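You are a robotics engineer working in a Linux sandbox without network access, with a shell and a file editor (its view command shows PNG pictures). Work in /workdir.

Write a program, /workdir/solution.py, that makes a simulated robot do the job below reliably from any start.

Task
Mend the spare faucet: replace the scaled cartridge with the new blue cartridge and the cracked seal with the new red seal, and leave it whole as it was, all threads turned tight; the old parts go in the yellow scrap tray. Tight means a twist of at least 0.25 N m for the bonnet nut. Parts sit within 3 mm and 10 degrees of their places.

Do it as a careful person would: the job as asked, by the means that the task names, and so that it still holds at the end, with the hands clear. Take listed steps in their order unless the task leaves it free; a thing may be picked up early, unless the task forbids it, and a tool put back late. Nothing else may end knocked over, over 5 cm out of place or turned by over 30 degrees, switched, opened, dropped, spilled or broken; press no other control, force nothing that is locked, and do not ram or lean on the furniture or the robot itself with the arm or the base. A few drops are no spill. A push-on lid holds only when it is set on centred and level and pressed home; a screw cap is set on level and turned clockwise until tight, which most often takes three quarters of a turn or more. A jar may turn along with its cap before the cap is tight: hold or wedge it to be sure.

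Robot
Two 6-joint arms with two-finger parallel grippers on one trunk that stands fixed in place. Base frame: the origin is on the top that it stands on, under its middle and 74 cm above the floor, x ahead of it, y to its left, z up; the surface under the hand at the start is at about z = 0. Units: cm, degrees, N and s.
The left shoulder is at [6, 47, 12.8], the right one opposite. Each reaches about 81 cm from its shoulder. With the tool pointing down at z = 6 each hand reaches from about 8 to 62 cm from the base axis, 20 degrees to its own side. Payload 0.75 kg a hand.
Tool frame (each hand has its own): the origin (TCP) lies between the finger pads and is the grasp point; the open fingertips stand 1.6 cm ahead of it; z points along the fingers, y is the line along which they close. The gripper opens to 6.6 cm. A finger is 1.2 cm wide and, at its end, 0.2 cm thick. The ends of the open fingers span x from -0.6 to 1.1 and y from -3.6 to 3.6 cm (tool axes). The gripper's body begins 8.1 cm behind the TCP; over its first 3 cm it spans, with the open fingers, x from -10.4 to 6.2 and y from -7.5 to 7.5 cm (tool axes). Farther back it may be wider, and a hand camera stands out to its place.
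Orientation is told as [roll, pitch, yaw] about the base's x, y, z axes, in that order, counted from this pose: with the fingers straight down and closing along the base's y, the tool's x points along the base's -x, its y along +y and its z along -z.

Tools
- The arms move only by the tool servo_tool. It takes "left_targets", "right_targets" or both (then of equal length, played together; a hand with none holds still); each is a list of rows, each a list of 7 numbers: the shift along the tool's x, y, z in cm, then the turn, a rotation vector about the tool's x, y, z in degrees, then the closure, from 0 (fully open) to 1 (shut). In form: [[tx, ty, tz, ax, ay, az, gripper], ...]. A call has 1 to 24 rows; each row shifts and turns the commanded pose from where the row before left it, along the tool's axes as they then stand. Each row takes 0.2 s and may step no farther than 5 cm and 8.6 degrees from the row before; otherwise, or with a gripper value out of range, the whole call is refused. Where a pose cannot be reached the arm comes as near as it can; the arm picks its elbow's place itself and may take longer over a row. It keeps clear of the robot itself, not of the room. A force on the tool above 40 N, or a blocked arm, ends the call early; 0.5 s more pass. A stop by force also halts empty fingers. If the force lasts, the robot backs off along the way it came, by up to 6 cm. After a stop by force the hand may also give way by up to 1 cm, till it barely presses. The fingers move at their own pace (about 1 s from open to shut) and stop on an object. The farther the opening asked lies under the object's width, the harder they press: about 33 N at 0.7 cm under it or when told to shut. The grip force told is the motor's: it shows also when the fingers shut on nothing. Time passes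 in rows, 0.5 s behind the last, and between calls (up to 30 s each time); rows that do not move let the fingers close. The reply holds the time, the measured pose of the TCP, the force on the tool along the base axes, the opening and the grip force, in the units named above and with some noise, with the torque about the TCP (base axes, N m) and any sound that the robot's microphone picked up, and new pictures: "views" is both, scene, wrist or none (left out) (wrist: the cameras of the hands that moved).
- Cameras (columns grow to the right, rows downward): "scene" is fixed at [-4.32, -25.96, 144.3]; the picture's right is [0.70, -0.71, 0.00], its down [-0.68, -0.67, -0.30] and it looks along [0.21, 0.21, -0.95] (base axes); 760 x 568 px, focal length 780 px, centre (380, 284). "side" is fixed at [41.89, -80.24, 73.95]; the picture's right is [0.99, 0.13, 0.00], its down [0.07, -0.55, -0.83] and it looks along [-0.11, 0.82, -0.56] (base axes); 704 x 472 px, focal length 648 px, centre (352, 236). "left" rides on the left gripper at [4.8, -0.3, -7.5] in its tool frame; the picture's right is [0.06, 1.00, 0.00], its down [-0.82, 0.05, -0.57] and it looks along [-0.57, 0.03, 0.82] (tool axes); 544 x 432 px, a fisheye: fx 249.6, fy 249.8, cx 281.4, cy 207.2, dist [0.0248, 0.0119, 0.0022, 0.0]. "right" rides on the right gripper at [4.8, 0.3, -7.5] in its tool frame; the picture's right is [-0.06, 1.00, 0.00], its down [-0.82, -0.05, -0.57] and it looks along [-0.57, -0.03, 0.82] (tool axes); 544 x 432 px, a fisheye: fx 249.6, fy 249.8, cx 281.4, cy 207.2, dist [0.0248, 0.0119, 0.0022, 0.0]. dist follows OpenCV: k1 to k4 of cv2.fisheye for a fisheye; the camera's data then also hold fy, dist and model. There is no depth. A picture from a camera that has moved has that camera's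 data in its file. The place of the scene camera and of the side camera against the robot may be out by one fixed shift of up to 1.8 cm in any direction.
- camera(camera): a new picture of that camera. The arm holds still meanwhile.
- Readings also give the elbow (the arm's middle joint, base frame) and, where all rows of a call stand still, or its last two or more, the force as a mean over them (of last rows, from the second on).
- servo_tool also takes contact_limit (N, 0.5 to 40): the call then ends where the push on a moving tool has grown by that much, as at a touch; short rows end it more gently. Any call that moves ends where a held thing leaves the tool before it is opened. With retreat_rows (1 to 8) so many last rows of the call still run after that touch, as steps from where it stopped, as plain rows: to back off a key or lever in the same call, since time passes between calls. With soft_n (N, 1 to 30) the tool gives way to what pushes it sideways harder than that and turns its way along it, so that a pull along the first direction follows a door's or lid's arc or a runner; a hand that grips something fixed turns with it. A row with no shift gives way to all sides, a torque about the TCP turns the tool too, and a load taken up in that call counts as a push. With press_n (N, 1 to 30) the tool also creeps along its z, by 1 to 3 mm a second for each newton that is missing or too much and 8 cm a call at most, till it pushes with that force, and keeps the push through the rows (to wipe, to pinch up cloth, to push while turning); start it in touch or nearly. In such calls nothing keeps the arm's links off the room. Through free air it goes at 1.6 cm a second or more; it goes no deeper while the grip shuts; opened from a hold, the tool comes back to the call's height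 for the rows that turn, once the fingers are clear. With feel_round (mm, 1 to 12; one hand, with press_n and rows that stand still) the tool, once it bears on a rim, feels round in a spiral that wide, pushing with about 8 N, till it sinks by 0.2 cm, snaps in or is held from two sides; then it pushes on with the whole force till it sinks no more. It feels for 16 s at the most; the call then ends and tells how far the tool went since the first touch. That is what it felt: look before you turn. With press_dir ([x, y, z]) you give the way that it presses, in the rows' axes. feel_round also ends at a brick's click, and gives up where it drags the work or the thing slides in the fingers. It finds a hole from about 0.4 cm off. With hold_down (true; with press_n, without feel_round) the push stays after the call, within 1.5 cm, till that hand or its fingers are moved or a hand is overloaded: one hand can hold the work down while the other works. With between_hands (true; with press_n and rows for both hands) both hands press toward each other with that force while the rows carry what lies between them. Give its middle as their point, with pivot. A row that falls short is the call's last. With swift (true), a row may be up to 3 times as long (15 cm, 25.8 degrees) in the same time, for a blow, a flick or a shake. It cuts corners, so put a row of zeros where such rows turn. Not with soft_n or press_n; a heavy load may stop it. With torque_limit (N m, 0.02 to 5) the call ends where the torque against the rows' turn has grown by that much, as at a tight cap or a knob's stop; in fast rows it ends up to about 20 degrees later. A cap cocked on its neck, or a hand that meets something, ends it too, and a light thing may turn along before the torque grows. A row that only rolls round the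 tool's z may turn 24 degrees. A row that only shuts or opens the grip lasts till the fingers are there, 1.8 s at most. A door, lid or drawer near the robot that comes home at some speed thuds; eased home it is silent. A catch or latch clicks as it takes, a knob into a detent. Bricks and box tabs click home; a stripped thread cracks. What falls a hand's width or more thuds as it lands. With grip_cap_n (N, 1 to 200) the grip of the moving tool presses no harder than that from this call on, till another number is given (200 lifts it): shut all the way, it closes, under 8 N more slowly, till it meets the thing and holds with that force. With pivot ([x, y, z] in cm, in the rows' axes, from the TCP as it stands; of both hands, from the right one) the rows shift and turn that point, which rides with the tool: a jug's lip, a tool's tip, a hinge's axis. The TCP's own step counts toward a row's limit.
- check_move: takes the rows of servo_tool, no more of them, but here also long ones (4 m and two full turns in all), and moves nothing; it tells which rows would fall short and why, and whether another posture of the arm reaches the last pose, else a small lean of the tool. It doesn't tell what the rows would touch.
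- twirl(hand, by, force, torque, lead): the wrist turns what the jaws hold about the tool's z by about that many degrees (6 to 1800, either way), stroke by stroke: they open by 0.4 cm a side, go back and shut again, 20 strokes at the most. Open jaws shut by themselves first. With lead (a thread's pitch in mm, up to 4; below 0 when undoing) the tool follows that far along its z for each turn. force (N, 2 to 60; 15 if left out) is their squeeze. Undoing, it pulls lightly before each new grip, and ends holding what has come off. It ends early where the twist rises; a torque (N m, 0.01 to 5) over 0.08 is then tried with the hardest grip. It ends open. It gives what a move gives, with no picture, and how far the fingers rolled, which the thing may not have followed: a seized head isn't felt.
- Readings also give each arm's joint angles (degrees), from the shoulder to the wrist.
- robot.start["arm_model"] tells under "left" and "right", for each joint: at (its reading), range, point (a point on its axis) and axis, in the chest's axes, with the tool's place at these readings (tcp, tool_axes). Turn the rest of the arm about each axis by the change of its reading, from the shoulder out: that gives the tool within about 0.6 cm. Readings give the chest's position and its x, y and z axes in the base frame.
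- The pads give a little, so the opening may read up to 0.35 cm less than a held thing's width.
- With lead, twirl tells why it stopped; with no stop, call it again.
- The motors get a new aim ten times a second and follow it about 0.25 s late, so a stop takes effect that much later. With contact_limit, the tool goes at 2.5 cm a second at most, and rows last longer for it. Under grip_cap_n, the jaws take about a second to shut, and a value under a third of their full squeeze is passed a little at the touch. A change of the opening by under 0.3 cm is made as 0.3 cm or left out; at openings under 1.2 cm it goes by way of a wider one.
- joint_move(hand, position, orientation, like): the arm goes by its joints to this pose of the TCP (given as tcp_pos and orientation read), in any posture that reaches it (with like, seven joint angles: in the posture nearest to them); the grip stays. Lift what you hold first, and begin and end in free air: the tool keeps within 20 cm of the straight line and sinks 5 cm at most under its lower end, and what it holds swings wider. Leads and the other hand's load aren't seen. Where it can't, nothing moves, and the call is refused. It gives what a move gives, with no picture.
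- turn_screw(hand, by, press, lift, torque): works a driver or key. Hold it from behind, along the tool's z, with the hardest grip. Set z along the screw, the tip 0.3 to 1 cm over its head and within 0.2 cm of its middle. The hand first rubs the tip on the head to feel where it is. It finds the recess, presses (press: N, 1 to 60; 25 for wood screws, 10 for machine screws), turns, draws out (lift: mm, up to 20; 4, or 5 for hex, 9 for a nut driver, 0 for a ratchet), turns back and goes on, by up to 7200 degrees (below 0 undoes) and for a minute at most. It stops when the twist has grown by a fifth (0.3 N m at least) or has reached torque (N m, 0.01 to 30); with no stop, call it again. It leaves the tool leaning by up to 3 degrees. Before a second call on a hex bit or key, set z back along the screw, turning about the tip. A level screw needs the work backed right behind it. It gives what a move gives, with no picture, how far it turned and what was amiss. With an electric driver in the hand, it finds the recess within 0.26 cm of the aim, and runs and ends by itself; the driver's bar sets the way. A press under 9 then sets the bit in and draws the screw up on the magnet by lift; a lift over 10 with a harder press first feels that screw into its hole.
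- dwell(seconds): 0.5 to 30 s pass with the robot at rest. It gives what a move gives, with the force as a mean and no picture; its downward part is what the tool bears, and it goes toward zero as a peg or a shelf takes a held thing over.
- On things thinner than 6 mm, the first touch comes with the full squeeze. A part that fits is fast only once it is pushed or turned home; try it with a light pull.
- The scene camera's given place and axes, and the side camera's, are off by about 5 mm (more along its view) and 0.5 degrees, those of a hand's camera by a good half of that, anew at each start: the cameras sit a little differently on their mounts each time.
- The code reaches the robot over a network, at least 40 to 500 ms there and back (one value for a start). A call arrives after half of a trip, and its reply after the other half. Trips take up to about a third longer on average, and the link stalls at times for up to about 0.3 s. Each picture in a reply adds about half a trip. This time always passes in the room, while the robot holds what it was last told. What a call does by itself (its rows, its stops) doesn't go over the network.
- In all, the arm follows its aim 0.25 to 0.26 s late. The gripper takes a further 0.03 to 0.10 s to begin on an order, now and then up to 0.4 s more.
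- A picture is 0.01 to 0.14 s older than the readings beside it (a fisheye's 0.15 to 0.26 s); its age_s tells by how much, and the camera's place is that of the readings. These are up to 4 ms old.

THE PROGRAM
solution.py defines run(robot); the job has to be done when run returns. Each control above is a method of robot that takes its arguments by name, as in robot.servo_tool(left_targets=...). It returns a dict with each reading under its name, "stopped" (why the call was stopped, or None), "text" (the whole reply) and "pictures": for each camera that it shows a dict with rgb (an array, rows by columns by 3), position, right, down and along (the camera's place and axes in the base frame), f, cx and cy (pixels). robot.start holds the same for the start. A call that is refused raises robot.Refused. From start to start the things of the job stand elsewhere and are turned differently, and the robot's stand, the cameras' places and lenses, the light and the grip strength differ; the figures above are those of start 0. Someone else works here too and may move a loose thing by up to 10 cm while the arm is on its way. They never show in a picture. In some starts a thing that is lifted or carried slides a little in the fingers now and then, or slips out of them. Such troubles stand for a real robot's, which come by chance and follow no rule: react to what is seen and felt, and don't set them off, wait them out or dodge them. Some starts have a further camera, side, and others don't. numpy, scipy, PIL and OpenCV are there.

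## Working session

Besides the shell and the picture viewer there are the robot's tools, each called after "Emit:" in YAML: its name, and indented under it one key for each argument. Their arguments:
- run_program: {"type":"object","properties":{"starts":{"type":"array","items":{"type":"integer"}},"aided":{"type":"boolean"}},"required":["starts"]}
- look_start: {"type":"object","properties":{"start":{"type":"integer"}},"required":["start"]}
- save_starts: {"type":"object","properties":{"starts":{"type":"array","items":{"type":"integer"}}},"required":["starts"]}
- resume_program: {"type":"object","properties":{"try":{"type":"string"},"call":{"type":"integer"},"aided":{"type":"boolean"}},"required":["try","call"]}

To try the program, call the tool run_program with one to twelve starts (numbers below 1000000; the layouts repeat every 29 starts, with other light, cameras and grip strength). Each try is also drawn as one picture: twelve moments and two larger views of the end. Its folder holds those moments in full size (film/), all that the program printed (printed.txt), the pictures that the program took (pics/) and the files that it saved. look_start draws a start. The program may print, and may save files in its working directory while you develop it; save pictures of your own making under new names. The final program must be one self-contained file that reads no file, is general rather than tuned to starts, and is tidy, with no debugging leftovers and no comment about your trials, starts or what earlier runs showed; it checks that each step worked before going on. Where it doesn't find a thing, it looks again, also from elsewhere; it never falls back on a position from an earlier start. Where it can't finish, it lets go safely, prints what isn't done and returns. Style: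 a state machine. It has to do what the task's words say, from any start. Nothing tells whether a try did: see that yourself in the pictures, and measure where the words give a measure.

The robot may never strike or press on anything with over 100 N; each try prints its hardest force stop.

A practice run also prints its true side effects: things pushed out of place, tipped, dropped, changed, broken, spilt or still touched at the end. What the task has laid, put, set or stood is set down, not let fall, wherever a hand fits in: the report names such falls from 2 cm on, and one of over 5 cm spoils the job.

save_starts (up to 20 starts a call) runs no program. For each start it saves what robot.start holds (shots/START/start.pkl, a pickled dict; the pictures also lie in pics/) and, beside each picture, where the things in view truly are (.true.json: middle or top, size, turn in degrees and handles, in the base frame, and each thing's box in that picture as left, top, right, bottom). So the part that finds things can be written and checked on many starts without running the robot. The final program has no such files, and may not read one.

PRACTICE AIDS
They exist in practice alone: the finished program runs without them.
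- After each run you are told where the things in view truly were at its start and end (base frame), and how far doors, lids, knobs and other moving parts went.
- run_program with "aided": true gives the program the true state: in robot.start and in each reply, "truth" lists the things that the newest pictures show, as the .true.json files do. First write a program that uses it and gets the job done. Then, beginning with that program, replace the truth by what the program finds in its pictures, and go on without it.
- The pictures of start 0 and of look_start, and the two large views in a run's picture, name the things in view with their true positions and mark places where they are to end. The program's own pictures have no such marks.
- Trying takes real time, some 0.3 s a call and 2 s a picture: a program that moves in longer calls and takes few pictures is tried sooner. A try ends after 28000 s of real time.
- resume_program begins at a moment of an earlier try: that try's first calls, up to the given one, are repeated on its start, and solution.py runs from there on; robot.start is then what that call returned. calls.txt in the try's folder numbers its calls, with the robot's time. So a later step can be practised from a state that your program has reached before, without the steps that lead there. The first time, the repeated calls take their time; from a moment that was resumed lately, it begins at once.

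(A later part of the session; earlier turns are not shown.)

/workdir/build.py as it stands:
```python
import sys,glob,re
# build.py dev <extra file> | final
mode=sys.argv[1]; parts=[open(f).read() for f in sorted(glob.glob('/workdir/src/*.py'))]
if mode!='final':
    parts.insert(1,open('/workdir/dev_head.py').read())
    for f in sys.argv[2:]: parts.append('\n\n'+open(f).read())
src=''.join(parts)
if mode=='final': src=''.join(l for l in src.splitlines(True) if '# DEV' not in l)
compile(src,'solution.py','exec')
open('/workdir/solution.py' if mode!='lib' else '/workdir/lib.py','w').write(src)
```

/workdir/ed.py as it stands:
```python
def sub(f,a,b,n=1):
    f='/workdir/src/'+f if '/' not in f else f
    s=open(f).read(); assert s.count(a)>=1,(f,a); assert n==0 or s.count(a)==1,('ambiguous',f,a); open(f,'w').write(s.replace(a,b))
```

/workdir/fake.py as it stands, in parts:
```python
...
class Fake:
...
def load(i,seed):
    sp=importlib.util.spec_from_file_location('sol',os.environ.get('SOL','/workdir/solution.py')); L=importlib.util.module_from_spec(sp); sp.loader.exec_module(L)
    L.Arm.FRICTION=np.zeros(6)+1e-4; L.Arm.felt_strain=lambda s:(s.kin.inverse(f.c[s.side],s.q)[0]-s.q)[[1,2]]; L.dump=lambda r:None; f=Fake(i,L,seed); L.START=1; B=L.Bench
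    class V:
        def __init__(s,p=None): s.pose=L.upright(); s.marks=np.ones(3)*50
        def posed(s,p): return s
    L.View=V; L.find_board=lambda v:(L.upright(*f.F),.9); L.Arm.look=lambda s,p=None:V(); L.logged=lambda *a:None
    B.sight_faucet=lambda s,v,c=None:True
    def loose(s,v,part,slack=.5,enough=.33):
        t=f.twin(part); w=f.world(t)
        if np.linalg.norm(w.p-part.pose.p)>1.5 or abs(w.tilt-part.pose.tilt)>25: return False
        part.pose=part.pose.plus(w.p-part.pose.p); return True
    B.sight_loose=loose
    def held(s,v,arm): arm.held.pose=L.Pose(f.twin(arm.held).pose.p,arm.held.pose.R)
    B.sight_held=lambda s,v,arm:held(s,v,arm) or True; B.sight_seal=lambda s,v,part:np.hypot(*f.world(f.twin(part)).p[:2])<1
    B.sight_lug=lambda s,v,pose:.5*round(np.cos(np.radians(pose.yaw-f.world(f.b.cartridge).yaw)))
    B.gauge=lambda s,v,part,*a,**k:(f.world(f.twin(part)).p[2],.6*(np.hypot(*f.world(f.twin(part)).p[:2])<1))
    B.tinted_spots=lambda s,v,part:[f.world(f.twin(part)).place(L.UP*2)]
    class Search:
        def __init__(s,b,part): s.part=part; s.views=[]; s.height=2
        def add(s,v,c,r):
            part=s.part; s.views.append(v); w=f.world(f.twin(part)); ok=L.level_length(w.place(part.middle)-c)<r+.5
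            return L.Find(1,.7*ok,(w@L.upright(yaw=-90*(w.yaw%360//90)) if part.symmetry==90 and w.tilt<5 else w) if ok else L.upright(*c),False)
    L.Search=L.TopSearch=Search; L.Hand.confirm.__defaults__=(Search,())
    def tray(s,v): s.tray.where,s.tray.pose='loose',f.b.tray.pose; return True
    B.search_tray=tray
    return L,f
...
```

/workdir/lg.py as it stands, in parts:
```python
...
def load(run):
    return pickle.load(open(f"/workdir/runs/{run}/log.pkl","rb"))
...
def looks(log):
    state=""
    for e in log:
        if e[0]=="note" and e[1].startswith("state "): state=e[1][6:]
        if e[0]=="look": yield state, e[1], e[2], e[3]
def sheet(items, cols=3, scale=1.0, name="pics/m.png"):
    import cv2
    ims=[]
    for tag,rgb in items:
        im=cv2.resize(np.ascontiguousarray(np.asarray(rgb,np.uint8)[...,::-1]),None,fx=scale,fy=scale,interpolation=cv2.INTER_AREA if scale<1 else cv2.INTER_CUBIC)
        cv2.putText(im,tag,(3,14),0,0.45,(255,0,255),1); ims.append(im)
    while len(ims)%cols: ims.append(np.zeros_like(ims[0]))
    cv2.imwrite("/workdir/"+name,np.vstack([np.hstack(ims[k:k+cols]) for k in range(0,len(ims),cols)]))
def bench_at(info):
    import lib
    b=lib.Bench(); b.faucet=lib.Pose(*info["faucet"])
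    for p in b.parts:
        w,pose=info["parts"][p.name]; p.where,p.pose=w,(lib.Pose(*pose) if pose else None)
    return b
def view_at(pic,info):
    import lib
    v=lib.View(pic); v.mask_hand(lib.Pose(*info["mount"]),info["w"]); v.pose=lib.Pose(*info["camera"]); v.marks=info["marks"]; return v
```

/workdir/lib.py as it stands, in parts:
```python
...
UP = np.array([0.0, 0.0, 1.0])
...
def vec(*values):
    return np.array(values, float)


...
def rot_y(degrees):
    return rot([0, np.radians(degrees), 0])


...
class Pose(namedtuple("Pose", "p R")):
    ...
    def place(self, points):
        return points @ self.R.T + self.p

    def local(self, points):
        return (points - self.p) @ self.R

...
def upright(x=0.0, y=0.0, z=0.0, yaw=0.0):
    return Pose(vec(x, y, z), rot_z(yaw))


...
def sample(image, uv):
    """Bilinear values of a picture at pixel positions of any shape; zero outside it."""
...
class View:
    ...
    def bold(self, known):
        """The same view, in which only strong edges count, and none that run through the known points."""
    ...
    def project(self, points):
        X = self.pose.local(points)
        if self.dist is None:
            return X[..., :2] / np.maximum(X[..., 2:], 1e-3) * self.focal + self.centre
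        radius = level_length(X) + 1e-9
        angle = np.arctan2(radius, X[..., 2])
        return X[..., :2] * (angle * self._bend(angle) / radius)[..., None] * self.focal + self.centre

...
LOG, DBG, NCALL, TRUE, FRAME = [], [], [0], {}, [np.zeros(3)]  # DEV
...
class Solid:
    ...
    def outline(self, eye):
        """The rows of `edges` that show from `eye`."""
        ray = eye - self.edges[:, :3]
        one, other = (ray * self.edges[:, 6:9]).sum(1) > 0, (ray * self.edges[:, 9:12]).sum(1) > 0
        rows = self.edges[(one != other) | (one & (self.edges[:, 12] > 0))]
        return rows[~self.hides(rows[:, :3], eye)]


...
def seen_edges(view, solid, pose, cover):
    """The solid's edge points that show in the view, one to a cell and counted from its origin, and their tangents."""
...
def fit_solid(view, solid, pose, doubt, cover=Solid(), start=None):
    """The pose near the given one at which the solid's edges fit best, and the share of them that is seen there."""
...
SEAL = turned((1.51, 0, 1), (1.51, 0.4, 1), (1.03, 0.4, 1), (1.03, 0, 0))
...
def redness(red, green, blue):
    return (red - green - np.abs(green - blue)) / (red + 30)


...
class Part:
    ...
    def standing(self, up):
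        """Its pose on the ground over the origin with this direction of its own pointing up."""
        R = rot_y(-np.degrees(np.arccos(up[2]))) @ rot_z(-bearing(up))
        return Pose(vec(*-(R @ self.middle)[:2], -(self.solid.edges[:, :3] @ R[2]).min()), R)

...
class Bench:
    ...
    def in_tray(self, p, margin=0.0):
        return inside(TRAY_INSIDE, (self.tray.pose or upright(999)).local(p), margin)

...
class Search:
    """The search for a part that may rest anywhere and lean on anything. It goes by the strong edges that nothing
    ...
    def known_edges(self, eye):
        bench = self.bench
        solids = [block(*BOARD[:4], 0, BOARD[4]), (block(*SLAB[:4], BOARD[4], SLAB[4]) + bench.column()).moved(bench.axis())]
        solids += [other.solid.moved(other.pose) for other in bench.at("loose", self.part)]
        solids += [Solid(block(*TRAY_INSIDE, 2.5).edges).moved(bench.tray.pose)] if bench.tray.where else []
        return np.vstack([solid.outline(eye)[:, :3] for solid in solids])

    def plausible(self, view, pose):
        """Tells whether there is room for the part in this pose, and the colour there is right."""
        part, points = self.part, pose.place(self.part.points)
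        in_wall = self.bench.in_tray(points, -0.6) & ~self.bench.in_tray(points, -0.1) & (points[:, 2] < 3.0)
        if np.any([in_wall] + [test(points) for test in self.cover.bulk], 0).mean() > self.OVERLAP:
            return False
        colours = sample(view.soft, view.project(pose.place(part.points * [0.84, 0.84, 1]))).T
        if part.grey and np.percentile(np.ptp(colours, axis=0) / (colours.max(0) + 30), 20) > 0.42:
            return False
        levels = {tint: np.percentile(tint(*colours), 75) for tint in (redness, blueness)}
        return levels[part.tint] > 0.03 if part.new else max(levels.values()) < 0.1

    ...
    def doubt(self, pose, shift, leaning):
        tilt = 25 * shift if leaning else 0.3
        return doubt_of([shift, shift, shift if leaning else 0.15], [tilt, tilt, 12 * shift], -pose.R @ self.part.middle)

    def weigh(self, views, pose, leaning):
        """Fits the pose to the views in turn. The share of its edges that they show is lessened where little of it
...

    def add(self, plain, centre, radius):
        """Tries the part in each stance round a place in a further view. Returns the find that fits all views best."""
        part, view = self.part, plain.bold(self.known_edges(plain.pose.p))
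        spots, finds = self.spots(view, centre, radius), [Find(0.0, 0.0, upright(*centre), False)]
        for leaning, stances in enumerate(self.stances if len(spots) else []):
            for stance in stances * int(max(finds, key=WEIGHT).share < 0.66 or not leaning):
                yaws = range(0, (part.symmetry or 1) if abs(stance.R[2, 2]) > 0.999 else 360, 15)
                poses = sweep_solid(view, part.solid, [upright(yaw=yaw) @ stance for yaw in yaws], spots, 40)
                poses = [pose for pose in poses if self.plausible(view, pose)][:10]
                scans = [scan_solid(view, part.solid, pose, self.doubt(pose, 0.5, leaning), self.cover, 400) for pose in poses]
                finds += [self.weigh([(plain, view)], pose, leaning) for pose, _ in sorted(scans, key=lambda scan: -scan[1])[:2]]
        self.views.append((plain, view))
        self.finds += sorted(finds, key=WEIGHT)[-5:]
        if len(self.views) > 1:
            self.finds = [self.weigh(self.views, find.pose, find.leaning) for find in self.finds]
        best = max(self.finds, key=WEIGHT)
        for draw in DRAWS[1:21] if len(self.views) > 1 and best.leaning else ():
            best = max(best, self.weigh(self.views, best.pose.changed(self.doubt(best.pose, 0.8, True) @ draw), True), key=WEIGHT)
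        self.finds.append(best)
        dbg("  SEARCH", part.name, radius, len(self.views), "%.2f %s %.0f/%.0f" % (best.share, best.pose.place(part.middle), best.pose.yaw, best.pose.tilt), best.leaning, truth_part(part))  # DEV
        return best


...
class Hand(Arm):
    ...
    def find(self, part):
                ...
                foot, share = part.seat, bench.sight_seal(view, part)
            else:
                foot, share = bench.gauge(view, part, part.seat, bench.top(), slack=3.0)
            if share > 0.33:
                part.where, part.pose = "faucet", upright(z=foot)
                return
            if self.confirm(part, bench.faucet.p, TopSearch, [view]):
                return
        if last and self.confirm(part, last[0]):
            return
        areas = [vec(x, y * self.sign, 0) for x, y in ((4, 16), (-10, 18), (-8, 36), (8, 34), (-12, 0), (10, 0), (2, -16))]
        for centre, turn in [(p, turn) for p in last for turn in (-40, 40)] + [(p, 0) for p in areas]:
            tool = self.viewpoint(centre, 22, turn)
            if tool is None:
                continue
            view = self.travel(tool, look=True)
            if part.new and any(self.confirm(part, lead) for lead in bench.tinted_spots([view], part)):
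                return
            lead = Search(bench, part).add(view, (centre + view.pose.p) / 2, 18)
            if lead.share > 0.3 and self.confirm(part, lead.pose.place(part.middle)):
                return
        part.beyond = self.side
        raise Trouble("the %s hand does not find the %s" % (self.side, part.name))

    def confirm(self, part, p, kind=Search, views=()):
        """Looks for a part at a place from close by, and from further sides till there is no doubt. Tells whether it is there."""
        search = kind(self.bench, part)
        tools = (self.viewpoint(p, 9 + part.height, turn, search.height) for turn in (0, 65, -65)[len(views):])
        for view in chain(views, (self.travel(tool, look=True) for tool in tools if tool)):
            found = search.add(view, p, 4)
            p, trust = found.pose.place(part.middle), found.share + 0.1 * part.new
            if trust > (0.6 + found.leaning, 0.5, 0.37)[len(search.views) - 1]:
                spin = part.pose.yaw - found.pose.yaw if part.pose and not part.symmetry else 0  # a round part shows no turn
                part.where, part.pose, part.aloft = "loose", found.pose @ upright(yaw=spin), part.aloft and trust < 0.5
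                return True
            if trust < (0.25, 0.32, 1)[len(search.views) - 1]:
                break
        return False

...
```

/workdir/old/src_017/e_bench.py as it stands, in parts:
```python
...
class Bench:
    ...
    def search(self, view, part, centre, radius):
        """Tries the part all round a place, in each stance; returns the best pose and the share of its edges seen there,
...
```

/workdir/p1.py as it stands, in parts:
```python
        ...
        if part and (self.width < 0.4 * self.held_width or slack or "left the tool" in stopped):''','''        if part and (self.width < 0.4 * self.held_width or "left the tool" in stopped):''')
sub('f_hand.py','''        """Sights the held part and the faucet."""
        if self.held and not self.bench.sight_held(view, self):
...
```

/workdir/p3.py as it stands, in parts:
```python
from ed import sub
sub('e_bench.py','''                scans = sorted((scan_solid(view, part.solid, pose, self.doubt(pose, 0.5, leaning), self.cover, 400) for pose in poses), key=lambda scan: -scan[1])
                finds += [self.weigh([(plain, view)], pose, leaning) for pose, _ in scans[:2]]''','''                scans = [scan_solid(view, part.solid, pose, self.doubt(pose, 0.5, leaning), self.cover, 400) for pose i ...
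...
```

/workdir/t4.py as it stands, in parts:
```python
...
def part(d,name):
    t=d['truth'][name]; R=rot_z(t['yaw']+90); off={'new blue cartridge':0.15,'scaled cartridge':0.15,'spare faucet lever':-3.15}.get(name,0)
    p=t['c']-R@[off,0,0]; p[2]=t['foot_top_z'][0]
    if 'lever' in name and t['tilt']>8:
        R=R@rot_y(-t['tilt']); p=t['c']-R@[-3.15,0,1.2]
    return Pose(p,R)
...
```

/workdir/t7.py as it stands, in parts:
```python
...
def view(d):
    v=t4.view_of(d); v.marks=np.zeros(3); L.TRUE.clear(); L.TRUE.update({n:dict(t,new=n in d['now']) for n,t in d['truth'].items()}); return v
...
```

```bash
cd /workdir && awk '/###### check/{f=1} f' runs/027_start397/dbg.txt | grep -E "SEARCH|######|TROUBLE|== |chose" | grep -v chose | cut -c1-170 | head -80; ls runs/027_start397/pics | grep png | tr '\n' ' '; cat t59.py
```

```text
###### check 1 t 258.5 #41
== find cracked seal t 258.5 #41 l [-15.41  22.88   9.21] h-102 l18 w 6.59 F [-0.7, 0.0, -7.3] 0.07
  SEARCH cracked seal 4 1 0.00 [ 6.5 22.  14.4] 0/0 False T [ 2.2 22.8  0.5] 132/62
  SEARCH cracked seal 18 1 0.17 [12.1  24.7   2.74] -183/67 1 T [ 2.2 22.8  0.5] 132/62
  SEARCH cracked seal 18 1 0.44 [ 2.14 22.78  2.15] -180/54 1 T [ 2.2 22.8  0.5] 132/62
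  SEARCH cracked seal 4 1 0.11 [ 0.1  22.14  1.07] -2/0 0 T [ 2.2 22.8  0.5] 132/62
  SEARCH cracked seal 18 1 0.11 [ 0.27 18.47  1.07] -2/0 0 T [ 2.2 22.8  0.5] 132/62
  SEARCH cracked seal 18 1 0.19 [-4.28 18.33  1.07] -0/0 0 T [ 2.2 22.8  0.5] 132/62
  SEARCH cracked seal 18 1 0.21 [-14.08  42.04   1.52] -42/91 1 T [ 2.2 22.8  0.5] 132/62
  SEARCH cracked seal 18 1 0.29 [ 6.2  43.88  1.46] -188/78 1 T [ 2.2 22.8  0.5] 132/62
  SEARCH cracked seal 18 1 0.31 [-27.6    1.31   1.28] 32/46 1 T [ 2.2 22.8  0.5] 132/62
  SEARCH cracked seal 4 1 0.22 [-31.98  -1.45   0.21] -2/0 0 T [ 2.2 22.8  0.5] 132/62
  SEARCH cracked seal 18 1 0.22 [-7.5  -0.25  3.87] -1/0 0 T [ 2.2 22.8  0.5] 132/62
  SEARCH cracked seal 18 1 0.35 [ -0.74 -14.56   1.09] 8/0 0 T [ 2.2 22.8  0.5] 132/62
  SEARCH cracked seal 4 1 0.25 [ -0.38 -15.38   1.08] 3/0 0 T [ 2.2 22.8  0.5] 132/62
  SEARCH cracked seal 4 2 0.15 [ -0.25 -14.99   1.04] 14/0 0 T [ 2.2 22.8  0.5] 132/62
TROUBLE check the left hand does not find the cracked seal
###### check 2 t 303.4 #69
== find cracked seal t 203.5 #70 r [ -6.64 -40.81  25.92] h0 l1 w 6.59 F [-0.2, 0.3, 0.5] 0.0
  SEARCH cracked seal 4 1 0.00 [ 6.5 22.  14.4] 0/0 False T [ 2.2 22.8  0.5] 132/62
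  SEARCH cracked seal 18 1 0.33 [ 1.92 22.26  2.36] -7/69 1 T [ 2.2 22.8  0.5] 132/62
  SEARCH cracked seal 4 1 0.50 [ 2.12 21.85  2.56] 8/59 1 T [ 2.2 22.8  0.5] 132/62
  SEARCH cracked seal 4 2 0.58 [ 2.29 22.56  2.19] -17/61 1 T [ 2.2 22.8  0.5] 132/62
TROUBLE check the right hand cannot get at the cracked seal
###### check 3 t 322.6 #78
== find cracked seal t 309.3 #79 l [-6.07 43.63 25.92] h0 l2 w 6.59 F [4.8, -1.7, 3.1] 0.06
  SEARCH cracked seal 4 1 0.00 [ 0.69 20.89  2.28] -239/62 1 T [ 2.2 22.8  0.5] 132/62
  SEARCH cracked seal 18 1 0.23 [ 1.6  23.46  2.38] -186/85 1 T [ 2.2 22.8  0.5] 132/62
  SEARCH cracked seal 18 1 0.10 [ 0.53 24.11  1.07] 1/0 0 T [ 2.2 22.8  0.5] 132/62
  SEARCH cracked seal 18 1 0.13 [ 0.91 19.24  1.07] 2/0 0 T [ 2.2 22.8  0.5] 132/62
  SEARCH cracked seal 18 1 0.18 [-4.51 18.27  1.07] 8/0 0 T [ 2.2 22.8  0.5] 132/62
  SEARCH cracked seal 18 1 0.35 [ 3.8  44.97  1.08] -196/38 1 T [ 2.2 22.8  0.5] 132/62
  SEARCH cracked seal 4 1 0.23 [ 2.17 44.07  0.2 ] -1/0 0 T [ 2.2 22.8  0.5] 132/62
  SEARCH cracked seal 18 1 0.23 [ 6.31 43.84  1.55] -192/85 1 T [ 2.2 22.8  0.5] 132/62
  SEARCH cracked seal 18 1 0.33 [-27.49   1.17   1.32] 31/46 1 T [ 2.2 22.8  0.5] 132/62
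  SEARCH cracked seal 4 1 0.17 [-32.38  -1.13   0.21] 0/0 0 T [ 2.2 22.8  0.5] 132/62
  SEARCH cracked seal 18 1 0.20 [-7.45 -0.22  3.88] -0/0 0 T [ 2.2 22.8  0.5] 132/62
  SEARCH cracked seal 18 1 0.34 [ -0.84 -14.5    1.07] 11/0 0 T [ 2.2 22.8  0.5] 132/62
  SEARCH cracked seal 4 1 0.25 [ -0.15 -15.39   1.09] 14/0 0 T [ 2.2 22.8  0.5] 132/62
TROUBLE check the left hand does not find the cracked seal
###### check 4 t 371.8 #105
== find cracked seal t 329.6 #106 r [ -7.35 -40.98  26.36] h0 l1 w 6.59 F [4.8, 3.0, 3.3] 0.0
  SEARCH cracked seal 4 1 0.36 [ 1.98 23.25  2.31] -22/84 1 T [ 2.2 22.8  0.5] 132/62
  SEARCH cracked seal 4 2 0.56 [ 2.36 22.27  2.28] 16/57 True T [ 2.2 22.8  0.5] 132/62
TROUBLE check the right hand cannot get at the cracked seal
###### check 5 t 384.5 #110
== find cracked seal t 377.0 #111 l [-5.72 43.88 26.43] h-1 l2 w 6.59 F [5.9, -0.2, 4.3] -0.01
  SEARCH cracked seal 4 1 0.15 [ 0.48 21.39  1.08] -3/0 0 T [ 2.2 22.8  0.5] 132/62
  SEARCH cracked seal 18 1 0.20 [ 1.58 23.41  2.41] -186/88 1 T [ 2.2 22.8  0.5] 132/62
  SEARCH cracked seal 18 1 0.22 [ 3.2  40.26  1.46] -187/73 1 T [ 2.2 22.8  0.5] 132/62
  SEARCH cracked seal 18 1 0.17 [ 1.68 24.01  2.4 ] -193/80 1 T [ 2.2 22.8  0.5] 132/62
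  SEARCH cracked seal 18 1 0.12 [-6.48 17.6   2.27] -183/63 1 T [ 2.2 22.8  0.5] 132/62
  SEARCH cracked seal 18 1 0.23 [ 3.82 45.73  0.94] -225/32 1 T [ 2.2 22.8  0.5] 132/62
  SEARCH cracked seal 18 1 0.33 [ 6.46 44.08  1.36] -197/71 1 T [ 2.2 22.8  0.5] 132/62
  SEARCH cracked seal 4 1 0.33 [ 3.39 43.69  1.6 ] -191/79 1 T [ 2.2 22.8  0.5] 132/62
  SEARCH cracked seal 4 2 0.35 [ 3.13 40.    0.48] -189/70 True T [ 2.2 22.8  0.5] 132/62
  SEARCH cracked seal 4 3 0.33 [ 3.26 40.33  0.7 ] -193/79 True T [ 2.2 22.8  0.5] 132/62
  SEARCH cracked seal 18 1 0.55 [-27.87  -1.32   1.32] -4/45 1 T [ 2.2 22.8  0.5] 132/62
  SEARCH cracked seal 4 1 0.52 [-30.84  -2.19   0.81] -19/29 1 T [ 2.2 22.8  0.5] 132/62
  SEARCH cracked seal 4 2 0.31 [-31.4   -2.42   0.28] 0/0 0 T [ 2.2 22.8  0.5] 132/62
  SEARCH cracked seal 18 1 0.25 [-7.53 -0.28  3.87] -1/0 0 T [ 2.2 22.8  0.5] 132/62
  SEARCH cracked seal 18 1 0.41 [ -0.8  -14.53   1.07] 12/0 0 T [ 2.2 22.8  0.5] 132/62
  SEARCH cracked seal 4 1 0.27 [ -0.45 -15.16   1.1 ] 14/0 0 T [ 2.2 22.8  0.5] 132/62
  SEARCH cracked seal 4 2 0.16 [ -0.36 -15.06   1.08] 14/0 0 T [ 2.2 22.8  0.5] 132/62
TROUBLE check the left hand does not find the cracked seal
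155_right.png 157_left.png 159_left.png 161_left.png 162_left.png 164_left.png 169_left.png 171_left.png 174_left.png 182_left.png 185_left.png 186_left.png 189_left.png 191_left.png 199_left.png 201_left.png 203_left.png 206_left.png 208_left.png 210_left.png 212_left.png 214_left.png 217_left.png 219_left.png 221_left.png 223_left.png 226_left.png 228_left.png 230_left.png 233_right.png 236_right.png 238_right.png 240_right.png 243_left.png 246_left.png 248_left.png 250_left.png 252_left.png 254_left.png 256_left.png 259_left.png 261_left.png 263_left.png 265_left.png 267_left.png 270_left.png 273_right.png 275_right.png 279_left.png 281_left.png 283_left.png 285_left.png 287_left.png 289_left.png 291_left.png 293_left.png 296_left.png 298_left.png 300_left.png 302_left.png 304_left.png 307_left.png 309_left.png 311_left.png 313_left.png from lg import *
import lib, time, sys
from lib import *
run,name,t0,t1=sys.argv[1],sys.argv[2],float(sys.argv[3]),float(sys.argv[4]); c=vec(*map(float,sys.argv[5:7]),0)
st,log=load(run)
for s,sd,p,i in looks(log):
    if t0<=i['t']<=t1 and sd==(sys.argv[7] if len(sys.argv)>7 else 'left'):
        b=bench_at(i); part=[q for q in b.parts if q.name==name][0]; v=view_at(p,i); lib.TRUE.update(i['truth'])
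        t=time.time(); print('t',i['t'],'cam',v.pose.p)
        Search(b,part).add(v,(c+v.pose.p)/2,18); print('   %.1fs'%(time.time()-t))
```

```bash
cd /workdir && python3 - <<'EOF'
from lg import sheet
import cv2
ns=['201_left','203_left','206_left','208_left','238_right','240_right','246_left','248_left','273_right']
sheet([(n,cv2.imread(f'runs/027_start397/pics/{n}.png')[...,::-1]) for n in ns],3,1.0)
EOF
grep -n "def bold" -B2 -A22 src/*.py; grep -n "def fit_solid" -A42 src/b_solids.py; grep -n "def seen_edges" -A14 src/b_solids.py
```

```text
src/a_base.py-212-        self.grain = np.dstack([xx - yy, 2 * xy]) / (xx + yy + (1.5 * self.noise) ** 2)[..., None]
src/a_base.py-213-
src/a_base.py:214:    def bold(self, known):
src/a_base.py-215-        """The same view, in which only strong edges count, and none that run through the known points."""
src/a_base.py-216-        other = copy.copy(self)
src/a_base.py-217-        other.crisp, other.clear, other.cell = 100 * np.log(self.crisp + 40), self.clear.copy(), 2.5
src/a_base.py-218-        for u, v in np.int32(self.project(known)):
src/a_base.py-219-            cv2.circle(other.clear, (int(u), int(v)), 3, 0.0, -1)
src/a_base.py-220-        other._find_edges(100 * np.log(self.soft + 40), 3.0)
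src/a_base.py-221-        other.grain *= other.clear[..., None]
src/a_base.py-222-        return other
src/a_base.py-223-
src/a_base.py-224-    def posed(self, pose):
src/a_base.py-225-        """The same picture, with the camera's pose given in another frame."""
src/a_base.py-226-        other = copy.copy(self)
src/a_base.py-227-        other.pose = pose
src/a_base.py-228-        return other
src/a_base.py-229-
src/a_base.py-230-    def mask_hand(self, mount, width):
src/a_base.py-231-        """Leaves out the fingers and the dark corners; `mount` is the camera's pose in the tool frame."""
src/a_base.py-232-        cv2.circle(self.clear, tuple(int(v) for v in self.centre), 480, 0.0, 400)
src/a_base.py-233-        for sign in (-1, 1):
src/a_base.py-234-            back, tip, heel, root = self.posed(mount).project((FINGER + [0, width / 2, 0]) * [1, sign, 1])
src/a_base.py-235-            shape = np.int32([back, tip, heel, root, 5 * root - 4 * heel, back + [600 * sign, 600], back + [600 * sign, 0]])
src/a_base.py-236-            cv2.fillPoly(self.clear, [shape], 0.0)
133:def fit_solid(view, solid, pose, doubt, cover=Solid(), start=None):
134-    """The pose near the given one at which the solid's edges fit best, and the share of them that is seen there."""
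135-    given, prior = pose, np.linalg.inv(doubt @ doubt.T)
136-    pose = start or scan_solid(view, solid, pose, doubt, cover)[0]
137-    for reach in (3.5, 2.5, 1.8, 1.5):
138-        points, tangents = seen_edges(view, solid, pose, cover)
139-        if len(points) < 20:
140-            return given, 0.0
141-        uv, normal, gain = view.edge_frame(points + pose.p, tangents, np.cross(tangents, view.pose.p - pose.p))
142-        steps = np.arange(-reach - 1.5, reach + 1.6, 0.5)
143-        colour = profiles(view.crisp, uv, normal, steps)
144-        rise = np.linalg.norm(colour[:, 2:] - colour[:, :-2], axis=-1)
145-        left, here, right = rise[:, :-2], rise[:, 1:-1], rise[:, 2:]
146-        peaks = (here >= left) * (here > right) * here / (here + 3 * view.noise)
147-        best = np.arange(len(uv)), (peaks * np.exp(-0.5 * (steps[2:-2] / reach) ** 2)).argmax(1)
148-        found = steps[2:-2][best[1]] + 0.25 * np.clip((right - left)[best] / ((2 * here - left - right)[best] + 1e-6), -1, 1)
149-        trust = np.clip(2.5 * peaks[best] - 0.6, 0, 1)
150-        J, change, step = np.c_[gain, np.cross(points, gain)], pose.change_from(given), np.zeros(6)
151-        for _ in range(4):
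152-            miss = found - J @ step
153-            weight = 0.3 * trust / (1 + (miss / (0.6 * reach)) ** 2) ** 2
154-            step = np.linalg.solve(J.T @ (J * weight[:, None]) + prior, J.T @ (weight * found) - prior @ change)
155-        pose = pose.changed(step)
156-    return pose, float((trust * (np.abs(miss) < 0.8)).sum() / (len(miss) + 10))
157-
158-
159-# Each shape stands on its origin. The cartridge's lug points along x, the spout and the lever's handle against it.
160-NUT = turned((2.27, 0, 1), (2.27, 2.7, 1), (1.14, 2.7, 1), (1.14, 0, 0), bore=1.93)
161-DOME = turned((2.64, 0, 1), (2.64, 3.42, 0), (1.81, 4.21, 0), (1.24, 4.21, 1), (1.24, 0, 0), bore=2.4)
162-SEAL = turned((1.51, 0, 1), (1.51, 0.4, 1), (1.03, 0.4, 1), (1.03, 0, 0))
163-LEVER = (turned((1.48, 0, 1), (1.48, 2.1, 0), (1.21, 2.4, 1), (0, 2.4, 0)) + block(-0.45, 0.45, -0.45, 0.45, 0, 0.02)
164-         + narrowed(block(-7.8, -0.9, -1.07, 1.07, 1.54, 2.17), 1, 0.043))
165-CARTRIDGE = (turned((1.51, 0, 1), (1.51, 3.79, 1), (0, 3.79, 0)) + turned((0.96, 3.79, 1), (0.96, 4.93, 1), (0, 4.93, 0))
166-             + block(-0.45, 0.45, -0.45, 0.45, 4.93, 7.5, spacing=0.11))
167-LUG = block(1.4, 1.81, -0.28, 0.28, 2.05, 3.04, spacing=0.1)
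168-BODY = (turned((3.39, 3.7, 1), (3.39, 4.0, 1), (0, 4.0, 0)) + turned((2.64, 4.0, 1), (2.64, 9.89, 1), (0, 9.89, 0))
169-        + turned((1.86, 9.89, 1), (1.86, 11.27, 1), (1.56, 11.27, 1), (1.56, 0, 0))
170-        + turned((1.15, 2.0, 0), (1.15, 9.02, 1), (0, 9.02, 0)).moved(Pose(vec(0, 0, 6.56), rot_y(-79.2))))
171-TRAY = block(-4.9, 4.9, -6.37, 6.37, 0, 2.5)
85:def seen_edges(view, solid, pose, cover):
86-    """The solid's edge points that show in the view, one to a cell and counted from its origin, and their tangents."""
87-    rows = solid.outline(pose.local(view.pose.p))
88-    rows = rows[np.sort(np.unique(view.project(pose.place(rows[:, :3])) // view.cell @ [1, 1j], return_index=True)[1])]
89-    points = pose.place(rows[:, :3])
90-    clear = (sample(view.clear, view.project(points)) > 0.5) & ~cover.hides(points, view.pose.p)
91-    return points[clear] - pose.p, rows[clear, 3:6] @ pose.R.T
92-
93-
94-DRAWS = np.vstack([np.zeros(6), np.random.RandomState(0).randn(3000, 6)])
95-
96-
97-def doubled(along):
98-    """The grain of edges that run along these directions in a picture."""
99-    along = unit(along)
```

View /workdir/pics/m.png

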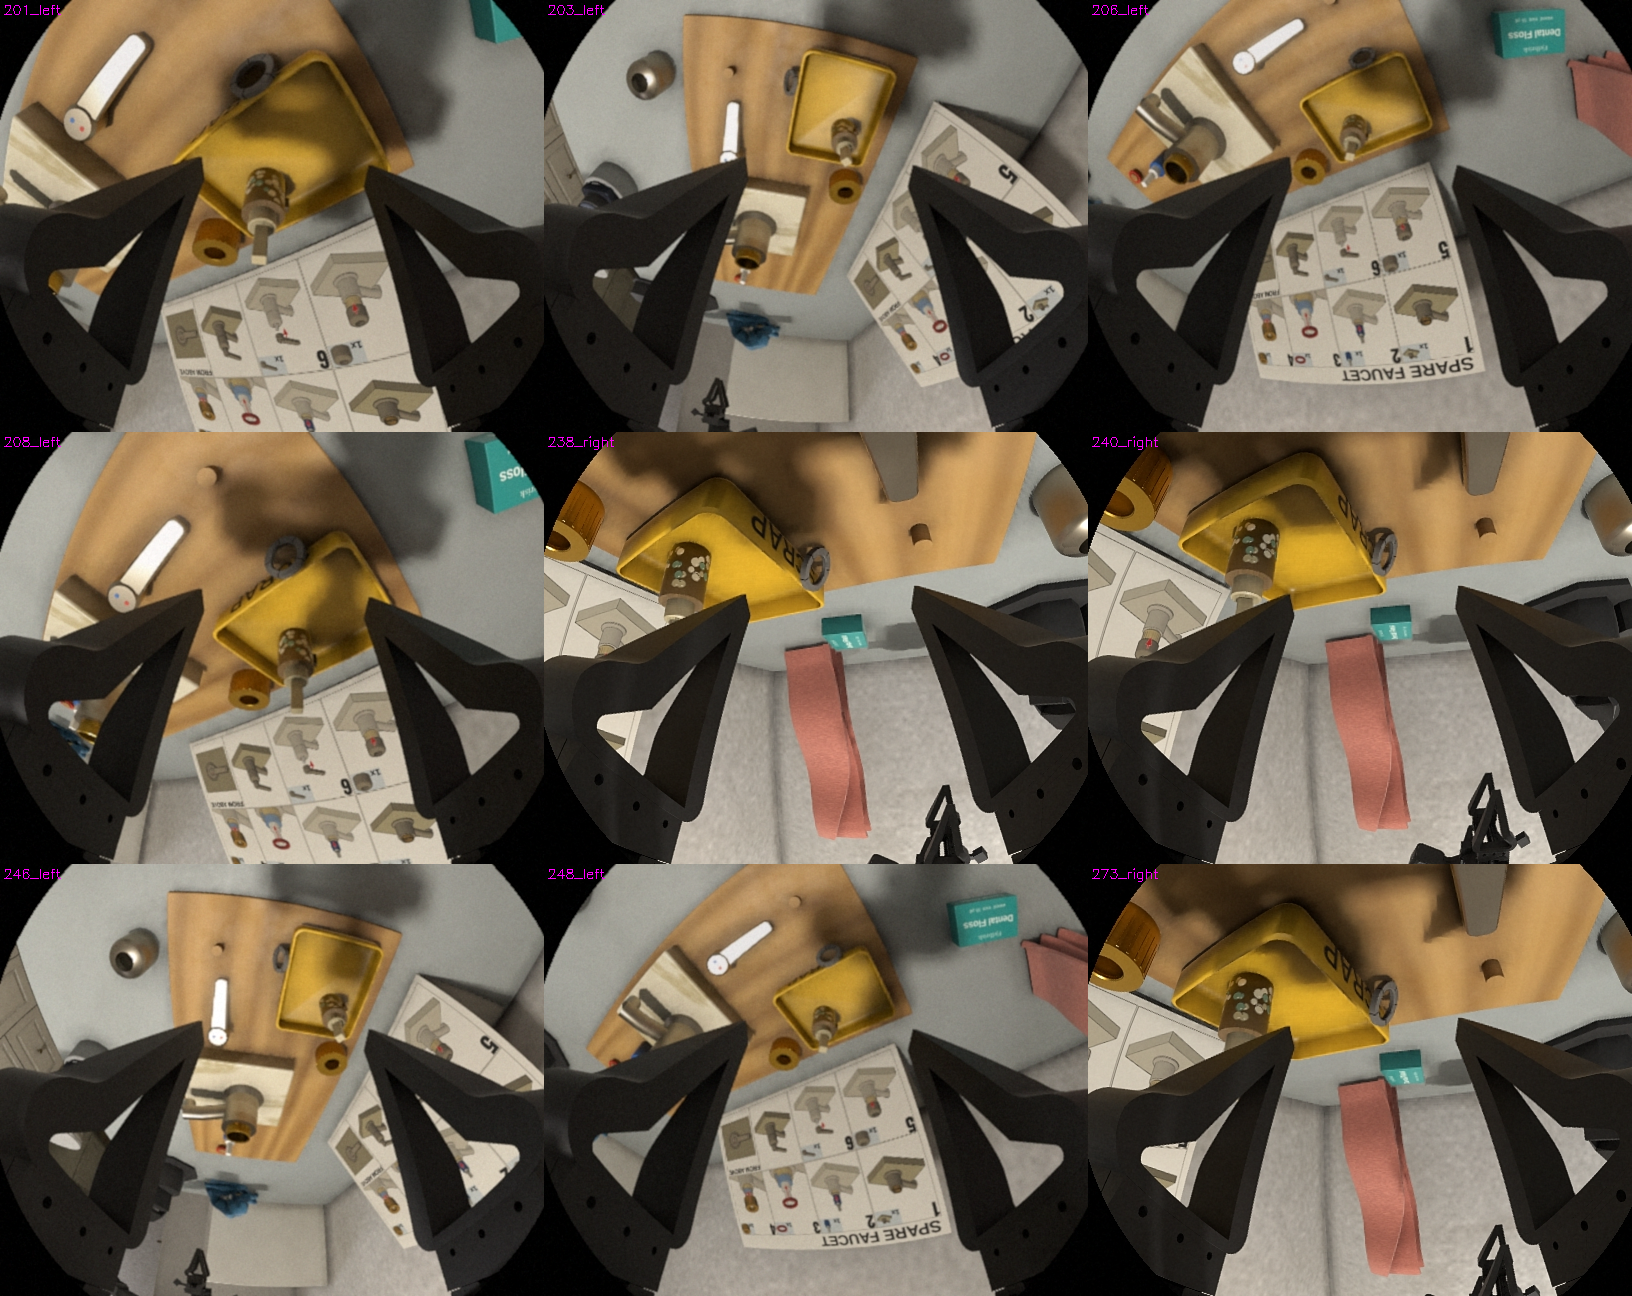

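```bash
cd /workdir && python3 build.py lib && cat lg.py | head -70; cat > t63.py <<'EOF'
from lg import *
import lib, time, sys
from lib import *
run='027_start397'
st,log=load(run)
for s,sd,p,i in looks(log):
    if i['t']>258:
        b=bench_at(i); part=b.old_seal; v=view_at(p,i); lib.TRUE.update(i['truth'])
        c=vec(2.2,22.8,2.3)
        if np.linalg.norm(v.pose.p-c)>24: continue
        S=Search(b,part); view=v.bold(S.known_edges(v.pose.p))
        out=[]
        for yaw in (0,180):
            pose=upright(2.2,22.8,.87,yaw)@part.standing(rot_y(62)@UP)
            f,share=fit_solid(view,SEAL,pose,S.doubt(pose,.3,True),S.cover)
            pts=f.place(part.points)
            in_wall=b.in_tray(pts,-0.6)&~b.in_tray(pts,-0.1)&(pts[:,2]<3)
            col=sample(view.soft,view.project(f.place(part.points*[.84,.84,1]))).T
            shown=len(seen_edges(v,SEAL,f,S.cover)[0])/len(SEAL.outline(f.local(view.pose.p)))
            w=S.weigh([(v,view)],pose,True)
            out.append('yaw%d sh %.2f wall %.2f grey %.2f red %.2f shown %.2f weigh %.2f %s %.0f'%(yaw,share,in_wall.mean(),np.percentile(np.ptp(col,axis=0)/(col.max(0)+30),20),np.percentile(redness(*col),75),shown,w.share,f.place(part.middle).round(1),f.tilt))
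        print(sd,i['t'],v.pose.p.round(),'tray',b.tray.pose.p.round(2),'\n   '+'\n   '.join(out))
EOF
python3 t63.py 2>&1 | tail -60
```

```text
"""loader for the new log format"""
import pickle, numpy as np, sys
np.set_printoptions(precision=2, suppress=True, linewidth=220)
def load(run):
    return pickle.load(open(f"/workdir/runs/{run}/log.pkl","rb"))
def section(log, name, nth=1):
    out, on, k = [], False, 0
    for e in log:
        if e[0]=="note" and e[1].startswith("state "):
            on = False
            if e[1]=="state "+name:
                k += 1; on = (k==nth or nth==0)
        if on: out.append(e)
    return out
def looks(log):
    state=""
    for e in log:
        if e[0]=="note" and e[1].startswith("state "): state=e[1][6:]
        if e[0]=="look": yield state, e[1], e[2], e[3]
def sheet(items, cols=3, scale=1.0, name="pics/m.png"):
    import cv2
    ims=[]
    for tag,rgb in items:
        im=cv2.resize(np.ascontiguousarray(np.asarray(rgb,np.uint8)[...,::-1]),None,fx=scale,fy=scale,interpolation=cv2.INTER_AREA if scale<1 else cv2.INTER_CUBIC)
        cv2.putText(im,tag,(3,14),0,0.45,(255,0,255),1); ims.append(im)
    while len(ims)%cols: ims.append(np.zeros_like(ims[0]))
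    cv2.imwrite("/workdir/"+name,np.vstack([np.hstack(ims[k:k+cols]) for k in range(0,len(ims),cols)]))
def bench_at(info):
    import lib
    b=lib.Bench(); b.faucet=lib.Pose(*info["faucet"])
    for p in b.parts:
        w,pose=info["parts"][p.name]; p.where,p.pose=w,(lib.Pose(*pose) if pose else None)
    return b
def view_at(pic,info):
    import lib
    v=lib.View(pic); v.mask_hand(lib.Pose(*info["mount"]),info["w"]); v.pose=lib.Pose(*info["camera"]); v.marks=info["marks"]; return v
left 258.5 [-14.  30.  14.] tray [ 8.13 20.65  0.87] 
   yaw0 sh 0.50 wall 0.00 grey 0.00 red 0.00 shown 0.33 weigh 0.16 [ 2.1 22.8  2.2] 62
   yaw180 sh 0.00 wall 0.00 grey 0.00 red 0.00 shown 0.39 weigh -0.05 [ 2.2 22.8  2.3] 62
left 262.1 [ 0. 27. 17.] tray [ 8.13 20.65  0.87] 
   yaw0 sh 0.64 wall 0.00 grey 0.15 red -0.00 shown 1.00 weigh 0.59 [ 2.2 22.8  2.3] 62
   yaw180 sh 0.38 wall 0.00 grey 0.18 red -0.01 shown 1.00 weigh 0.30 [ 2.  22.8  2.2] 61
left 270.9 [-4. 28. 17.] tray [ 8.13 20.65  0.87] 
   yaw0 sh 0.52 wall 0.00 grey 0.13 red -0.01 shown 1.00 weigh 0.54 [ 2.1 22.8  2.4] 59
   yaw180 sh 0.19 wall 0.00 grey 0.13 red -0.01 shown 1.00 weigh 0.27 [ 1.7 22.9  2.1] 54
right 314.5 [ 1.  9. 11.] tray [ 8.13 20.65  0.87] 
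   yaw0 sh 0.61 wall 0.30 grey 0.13 red -0.01 shown 1.00 weigh 0.00 [ 2.7 22.5  1.9] 62
   yaw180 sh 0.20 wall 0.00 grey 0.16 red -0.02 shown 1.00 weigh 0.05 [ 1.7 22.7  2. ] 66
right 320.2 [-4.  9. 11.] tray [ 8.13 20.65  0.87] 
   yaw0 sh 0.62 wall 0.00 grey 0.14 red -0.01 shown 1.00 weigh 0.56 [ 2.3 22.6  2.1] 62
   yaw180 sh 0.12 wall 0.00 grey 0.23 red -0.02 shown 1.00 weigh -0.04 [ 1.4 22.8  1.9] 64
right 322.6 [-1.  8. 12.] tray [ 8.13 20.65  0.87] 
   yaw0 sh 0.55 wall 0.00 grey 0.15 red -0.01 shown 1.00 weigh 0.00 [ 2.4 22.5  2. ] 60
   yaw180 sh 0.00 wall 0.00 grey 0.19 red -0.02 shown 1.00 weigh 0.14 [ 2.2 22.8  2.3] 62
left 332.3 [-3. 27. 17.] tray [ 8.13 20.65  0.87] 
   yaw0 sh 0.47 wall 0.00 grey 0.14 red -0.01 shown 1.00 weigh 0.44 [ 2.2 22.8  2.4] 59
   yaw180 sh 0.25 wall 0.00 grey 0.15 red -0.01 shown 1.00 weigh 0.25 [ 1.8 23.2  2.1] 52
right 382.2 [-2.  9. 11.] tray [ 8.13 20.65  0.87] 
   yaw0 sh 0.45 wall 0.00 grey 0.14 red -0.02 shown 1.00 weigh 0.00 [ 2.3 22.5  2. ] 63
   yaw180 sh 0.00 wall 0.00 grey 0.17 red -0.02 shown 1.00 weigh -0.05 [ 2.2 22.8  2.3] 62
right 384.5 [-2. 10. 12.] tray [ 8.13 20.65  0.87] 
   yaw0 sh 0.64 wall 0.00 grey 0.14 red -0.01 shown 1.00 weigh 0.60 [ 2.3 22.6  2.1] 61
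   yaw180 sh 0.14 wall 0.00 grey 0.16 red -0.01 shown 1.00 weigh 0.07 [ 1.8 22.6  1.9] 56
left 394.3 [-3. 27. 17.] tray [ 8.13 20.65  0.87] 
   yaw0 sh 0.46 wall 0.00 grey 0.13 red -0.01 shown 1.00 weigh 0.43 [ 2.2 22.8  2.3] 60
   yaw180 sh 0.25 wall 0.00 grey 0.16 red -0.01 shown 1.00 weigh 0.18 [ 1.7 23.   2.1] 53
left 416.5 [-3. 40. 17.] tray [ 8.13 20.65  0.87] 
   yaw0 sh 0.00 wall 0.00 grey 0.00 red 0.00 shown 0.00 weigh -0.05 [ 2.2 22.8  2.3] 62
   yaw180 sh 0.00 wall 0.00 grey 0.00 red 0.00 shown 0.00 weigh -0.05 [ 2.2 22.8  2.3] 62
```

```bash
cd /workdir && sed -n 94,132p src/b_solids.py
```

```text
DRAWS = np.vstack([np.zeros(6), np.random.RandomState(0).randn(3000, 6)])


def doubled(along):
    """The grain of edges that run along these directions in a picture."""
    along = unit(along)
    return np.stack([along[..., 1] ** 2 - along[..., 0] ** 2, -2 * along[..., 0] * along[..., 1]], -1)


def sweep_solid(view, solid, stances, spots, count):
    """Roughly tries each stance at each spot; returns so many of the best poses."""
    grain, scores = cv2.GaussianBlur(view.grain, (0, 0), 130 / np.linalg.norm(view.pose.p - spots.mean(0))), []
    for stance in stances:
        rows = solid.outline(stance.local(view.pose.p - spots.mean(0)))
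        rows = rows[np.linspace(0, len(rows) - 1, 50).astype(int)]
        points = spots[:, None] + stance.place(rows[:, :3])
        uv = view.project(points)
        scores.append((sample(grain, uv) * doubled(view.project(points + 0.01 * rows[:, 3:6] @ stance.R.T) - uv)).sum((1, 2)))
    return [stances[k // len(spots)].plus(spots[k % len(spots)]) for k in np.argsort(-np.ravel(scores))[:count]]


def scan_solid(view, solid, pose, doubt, cover=Solid(), count=2000):
    """Tries poses within the doubt; returns the one whose edges best run along the picture's, and how well."""
    points, tangents = seen_edges(view, solid, pose, cover)
    if len(points) < 20:
        return pose, 0.0
    pick = np.linspace(0, len(points) - 1, min(len(points), 140)).astype(int)
    uv, slope = view.slope(pose.p + points[pick])
    across = doubled(np.einsum("nij,nj->ni", slope, tangents[pick]))
    slope = np.concatenate([slope, np.cross(points[pick, None], slope)], -1).reshape(-1, 6) @ doubt
    draws = 1.2 * DRAWS[:count]
    for narrow in (0.3, 0.1, 0.0):
        moved = uv + (draws @ slope.T).reshape(len(draws), -1, 2)
        score = np.einsum("knc,nc->k", sample(view.grain, moved), across) / (len(pick) + 10)
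        best = np.argsort(0.004 * (draws ** 2).sum(1) - score)[:count // 100]
        draws = (draws[best, None] + narrow * DRAWS[:30]).reshape(-1, 6)
    return pose.changed(doubt @ draws[0]), float(score[best[0]])
```

```bash
cd /workdir && cp lib.py /tmp/lib_old.py && cat > e91.py <<'EOF'
from ed import sub
sub('e_bench.py', '''        in_wall = self.bench.in_tray(points, -0.6) & ~self.bench.in_tray(points, -0.1) & (points[:, 2] < 3.0)
''', '''        within = self.bench.in_tray(points, -0.2)
        in_wall = min(within & (points[:, 2] < 3.0), ~within & (points[:, 2] < 3.0), key=np.sum)
''')
sub('e_bench.py', '''    def add(self, plain, centre, radius):
        """Tries the part in each stance round a place in a further view. Returns the find that fits all views best."""
''', '''    def add(self, plain, centre, radius, guess=None):
        """Tries the part in each stance round a place in a further view, and in a pose that is guessed.
        Returns the find that fits all views best."""
''')
sub('e_bench.py', '''        self.views.append((plain, view))
''', '''        if guess and not self.views:
            finds.append(self.weigh([(plain, view)], guess, True))
        self.views.append((plain, view))
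''')
sub('f_hand.py', '''        if last and self.confirm(part, last[0]):
''', '''        if last and self.confirm(part, last[0], guess=part.pose):
''')
sub('f_hand.py', '''self.confirm(part, lead.pose.place(part.middle)):
''', '''self.confirm(part, lead.pose.place(part.middle), guess=lead.pose):
''')
sub('f_hand.py', '''    def confirm(self, part, p, kind=Search, views=()):
''', '''    def confirm(self, part, p, kind=Search, views=(), guess=None):
''')
sub('f_hand.py', '''            found = search.add(view, p, 4)
''', '''            found = search.add(view, p, 4, guess)
''')
EOF
PYTHONPATH=. python3 e91.py && python3 build.py lib && sed -i 's/def add(s,v,c,r):/def add(s,v,c,r,g=None):/; s/__defaults__=(Search,())/__defaults__=(Search,(),None)/' fake.py && cat > t64.py <<'EOF'
import os; os.environ['OMP_NUM_THREADS']='1'
from lg import *
import lib, time, sys
from lib import *
st,log=load('027_start397')
L=[(sd,p,i) for s,sd,p,i in looks(log) if i['t']>258]
def at(t): return [x for x in L if abs(x[2]['t']-t)<.06][0]
def go(t,c,r,guess=None,S=None):
    sd,p,i=at(t); b=S.bench if S else bench_at(i); v=view_at(p,i); lib.TRUE.update(i['truth']); S=S or Search(b,b.old_seal)
    f=S.add(v,vec(*c,0) if r<10 else (vec(*c,0)+v.pose.p)/2,r,guess); print(t,sd,r,bool(guess),'%.2f'%f.share,f.pose.place(S.part.middle),'%.0f/%.0f'%(f.pose.yaw,f.pose.tilt),flush=True); return S,f
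print([(x[0],x[2]['t']) for x in L])
lib.dbg=lambda *a:None
ts=[x[2]['t'] for x in L]
go(262.1,(6.5,22),4); go(ts[2],(6.5,22),18); S,f=go(ts[3],(6.5,22),18)
go(270.9,(2.14,22.78),4); S,g=go(270.9,(2.14,22.78),4,f.pose); go(262.1,(2.1,22.8),4,None,S)
S,f=go(314.5,(2,22.3),4); S,f=go(320.2,(2,22.3),4); S,f=go(322.6,(2,22.3),4,None,S)
go(332.3,(2.29,22.56),4); go(332.3,(2.29,22.56),4,f.pose); go(394.3,(2.36,22.27),4); go(394.3,(2.36,22.27),4,f.pose)
EOF
time python3 t64.py
```

```text
[('left', 258.5), ('left', 262.1), ('left', 264.9), ('left', 268.3), ('left', 270.9), ('left', 273.4), ('left', 275.9), ('left', 278.7), ('left', 281.8), ('left', 286.2), ('left', 290.3), ('left', 295.4), ('left', 298.3), ('left', 300.9), ('left', 303.4), ('right', 314.5), ('right', 317.2), ('right', 320.2), ('right', 322.6), ('left', 332.3), ('left', 335.5), ('left', 338.9), ('left', 341.3), ('left', 343.9), ('left', 346.8), ('left', 349.9), ('left', 352.8), ('left', 357.1), ('left', 361.1), ('left', 366.2), ('left', 369.3), ('left', 371.8), ('right', 382.2), ('right', 384.5), ('left', 394.3), ('left', 397.3), ('left', 400.8), ('left', 402.9), ('left', 405.4), ('left', 408.2), ('left', 411.1), ('left', 413.8), ('left', 416.5), ('left', 422.6), ('left', 429.3), ('left', 433.1), ('left', 435.2), ('left', 440.6), ('left', 443.7), ('left', 446.3), ('left', 448.7)]
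262.1 left 4 False 0.34 [ 2.09 22.77  2.19] -168/58
264.9 left 18 False 0.17 [12.1  24.7   2.74] -183/67
268.3 left 18 False 0.44 [ 2.14 22.78  2.15] -180/54
270.9 left 4 False 0.53 [ 2.18 22.81  2.3 ] 0/55
270.9 left 4 True 0.53 [ 2.18 22.81  2.3 ] 0/55
262.1 left 4 False 0.58 [ 2.23 22.78  2.14] -11/62
314.5 right 4 False 0.57 [ 2.63 21.7   2.47] -3/61
320.2 right 4 False 0.49 [ 2.07 21.71  2.49] 11/63
322.6 right 4 False 0.61 [ 2.32 22.64  2.15] 17/60
332.3 left 4 False 0.48 [ 2.14 22.84  2.32] -3/60
332.3 left 4 True 0.48 [ 2.14 22.84  2.32] -3/60
394.3 left 4 False 0.38 [ 2.26 22.75  2.19] 8/55
394.3 left 4 True 0.39 [ 2.19 22.8   2.27] 17/59
real	0m9.410s
user	0m9.220s
sys	0m0.246s
```

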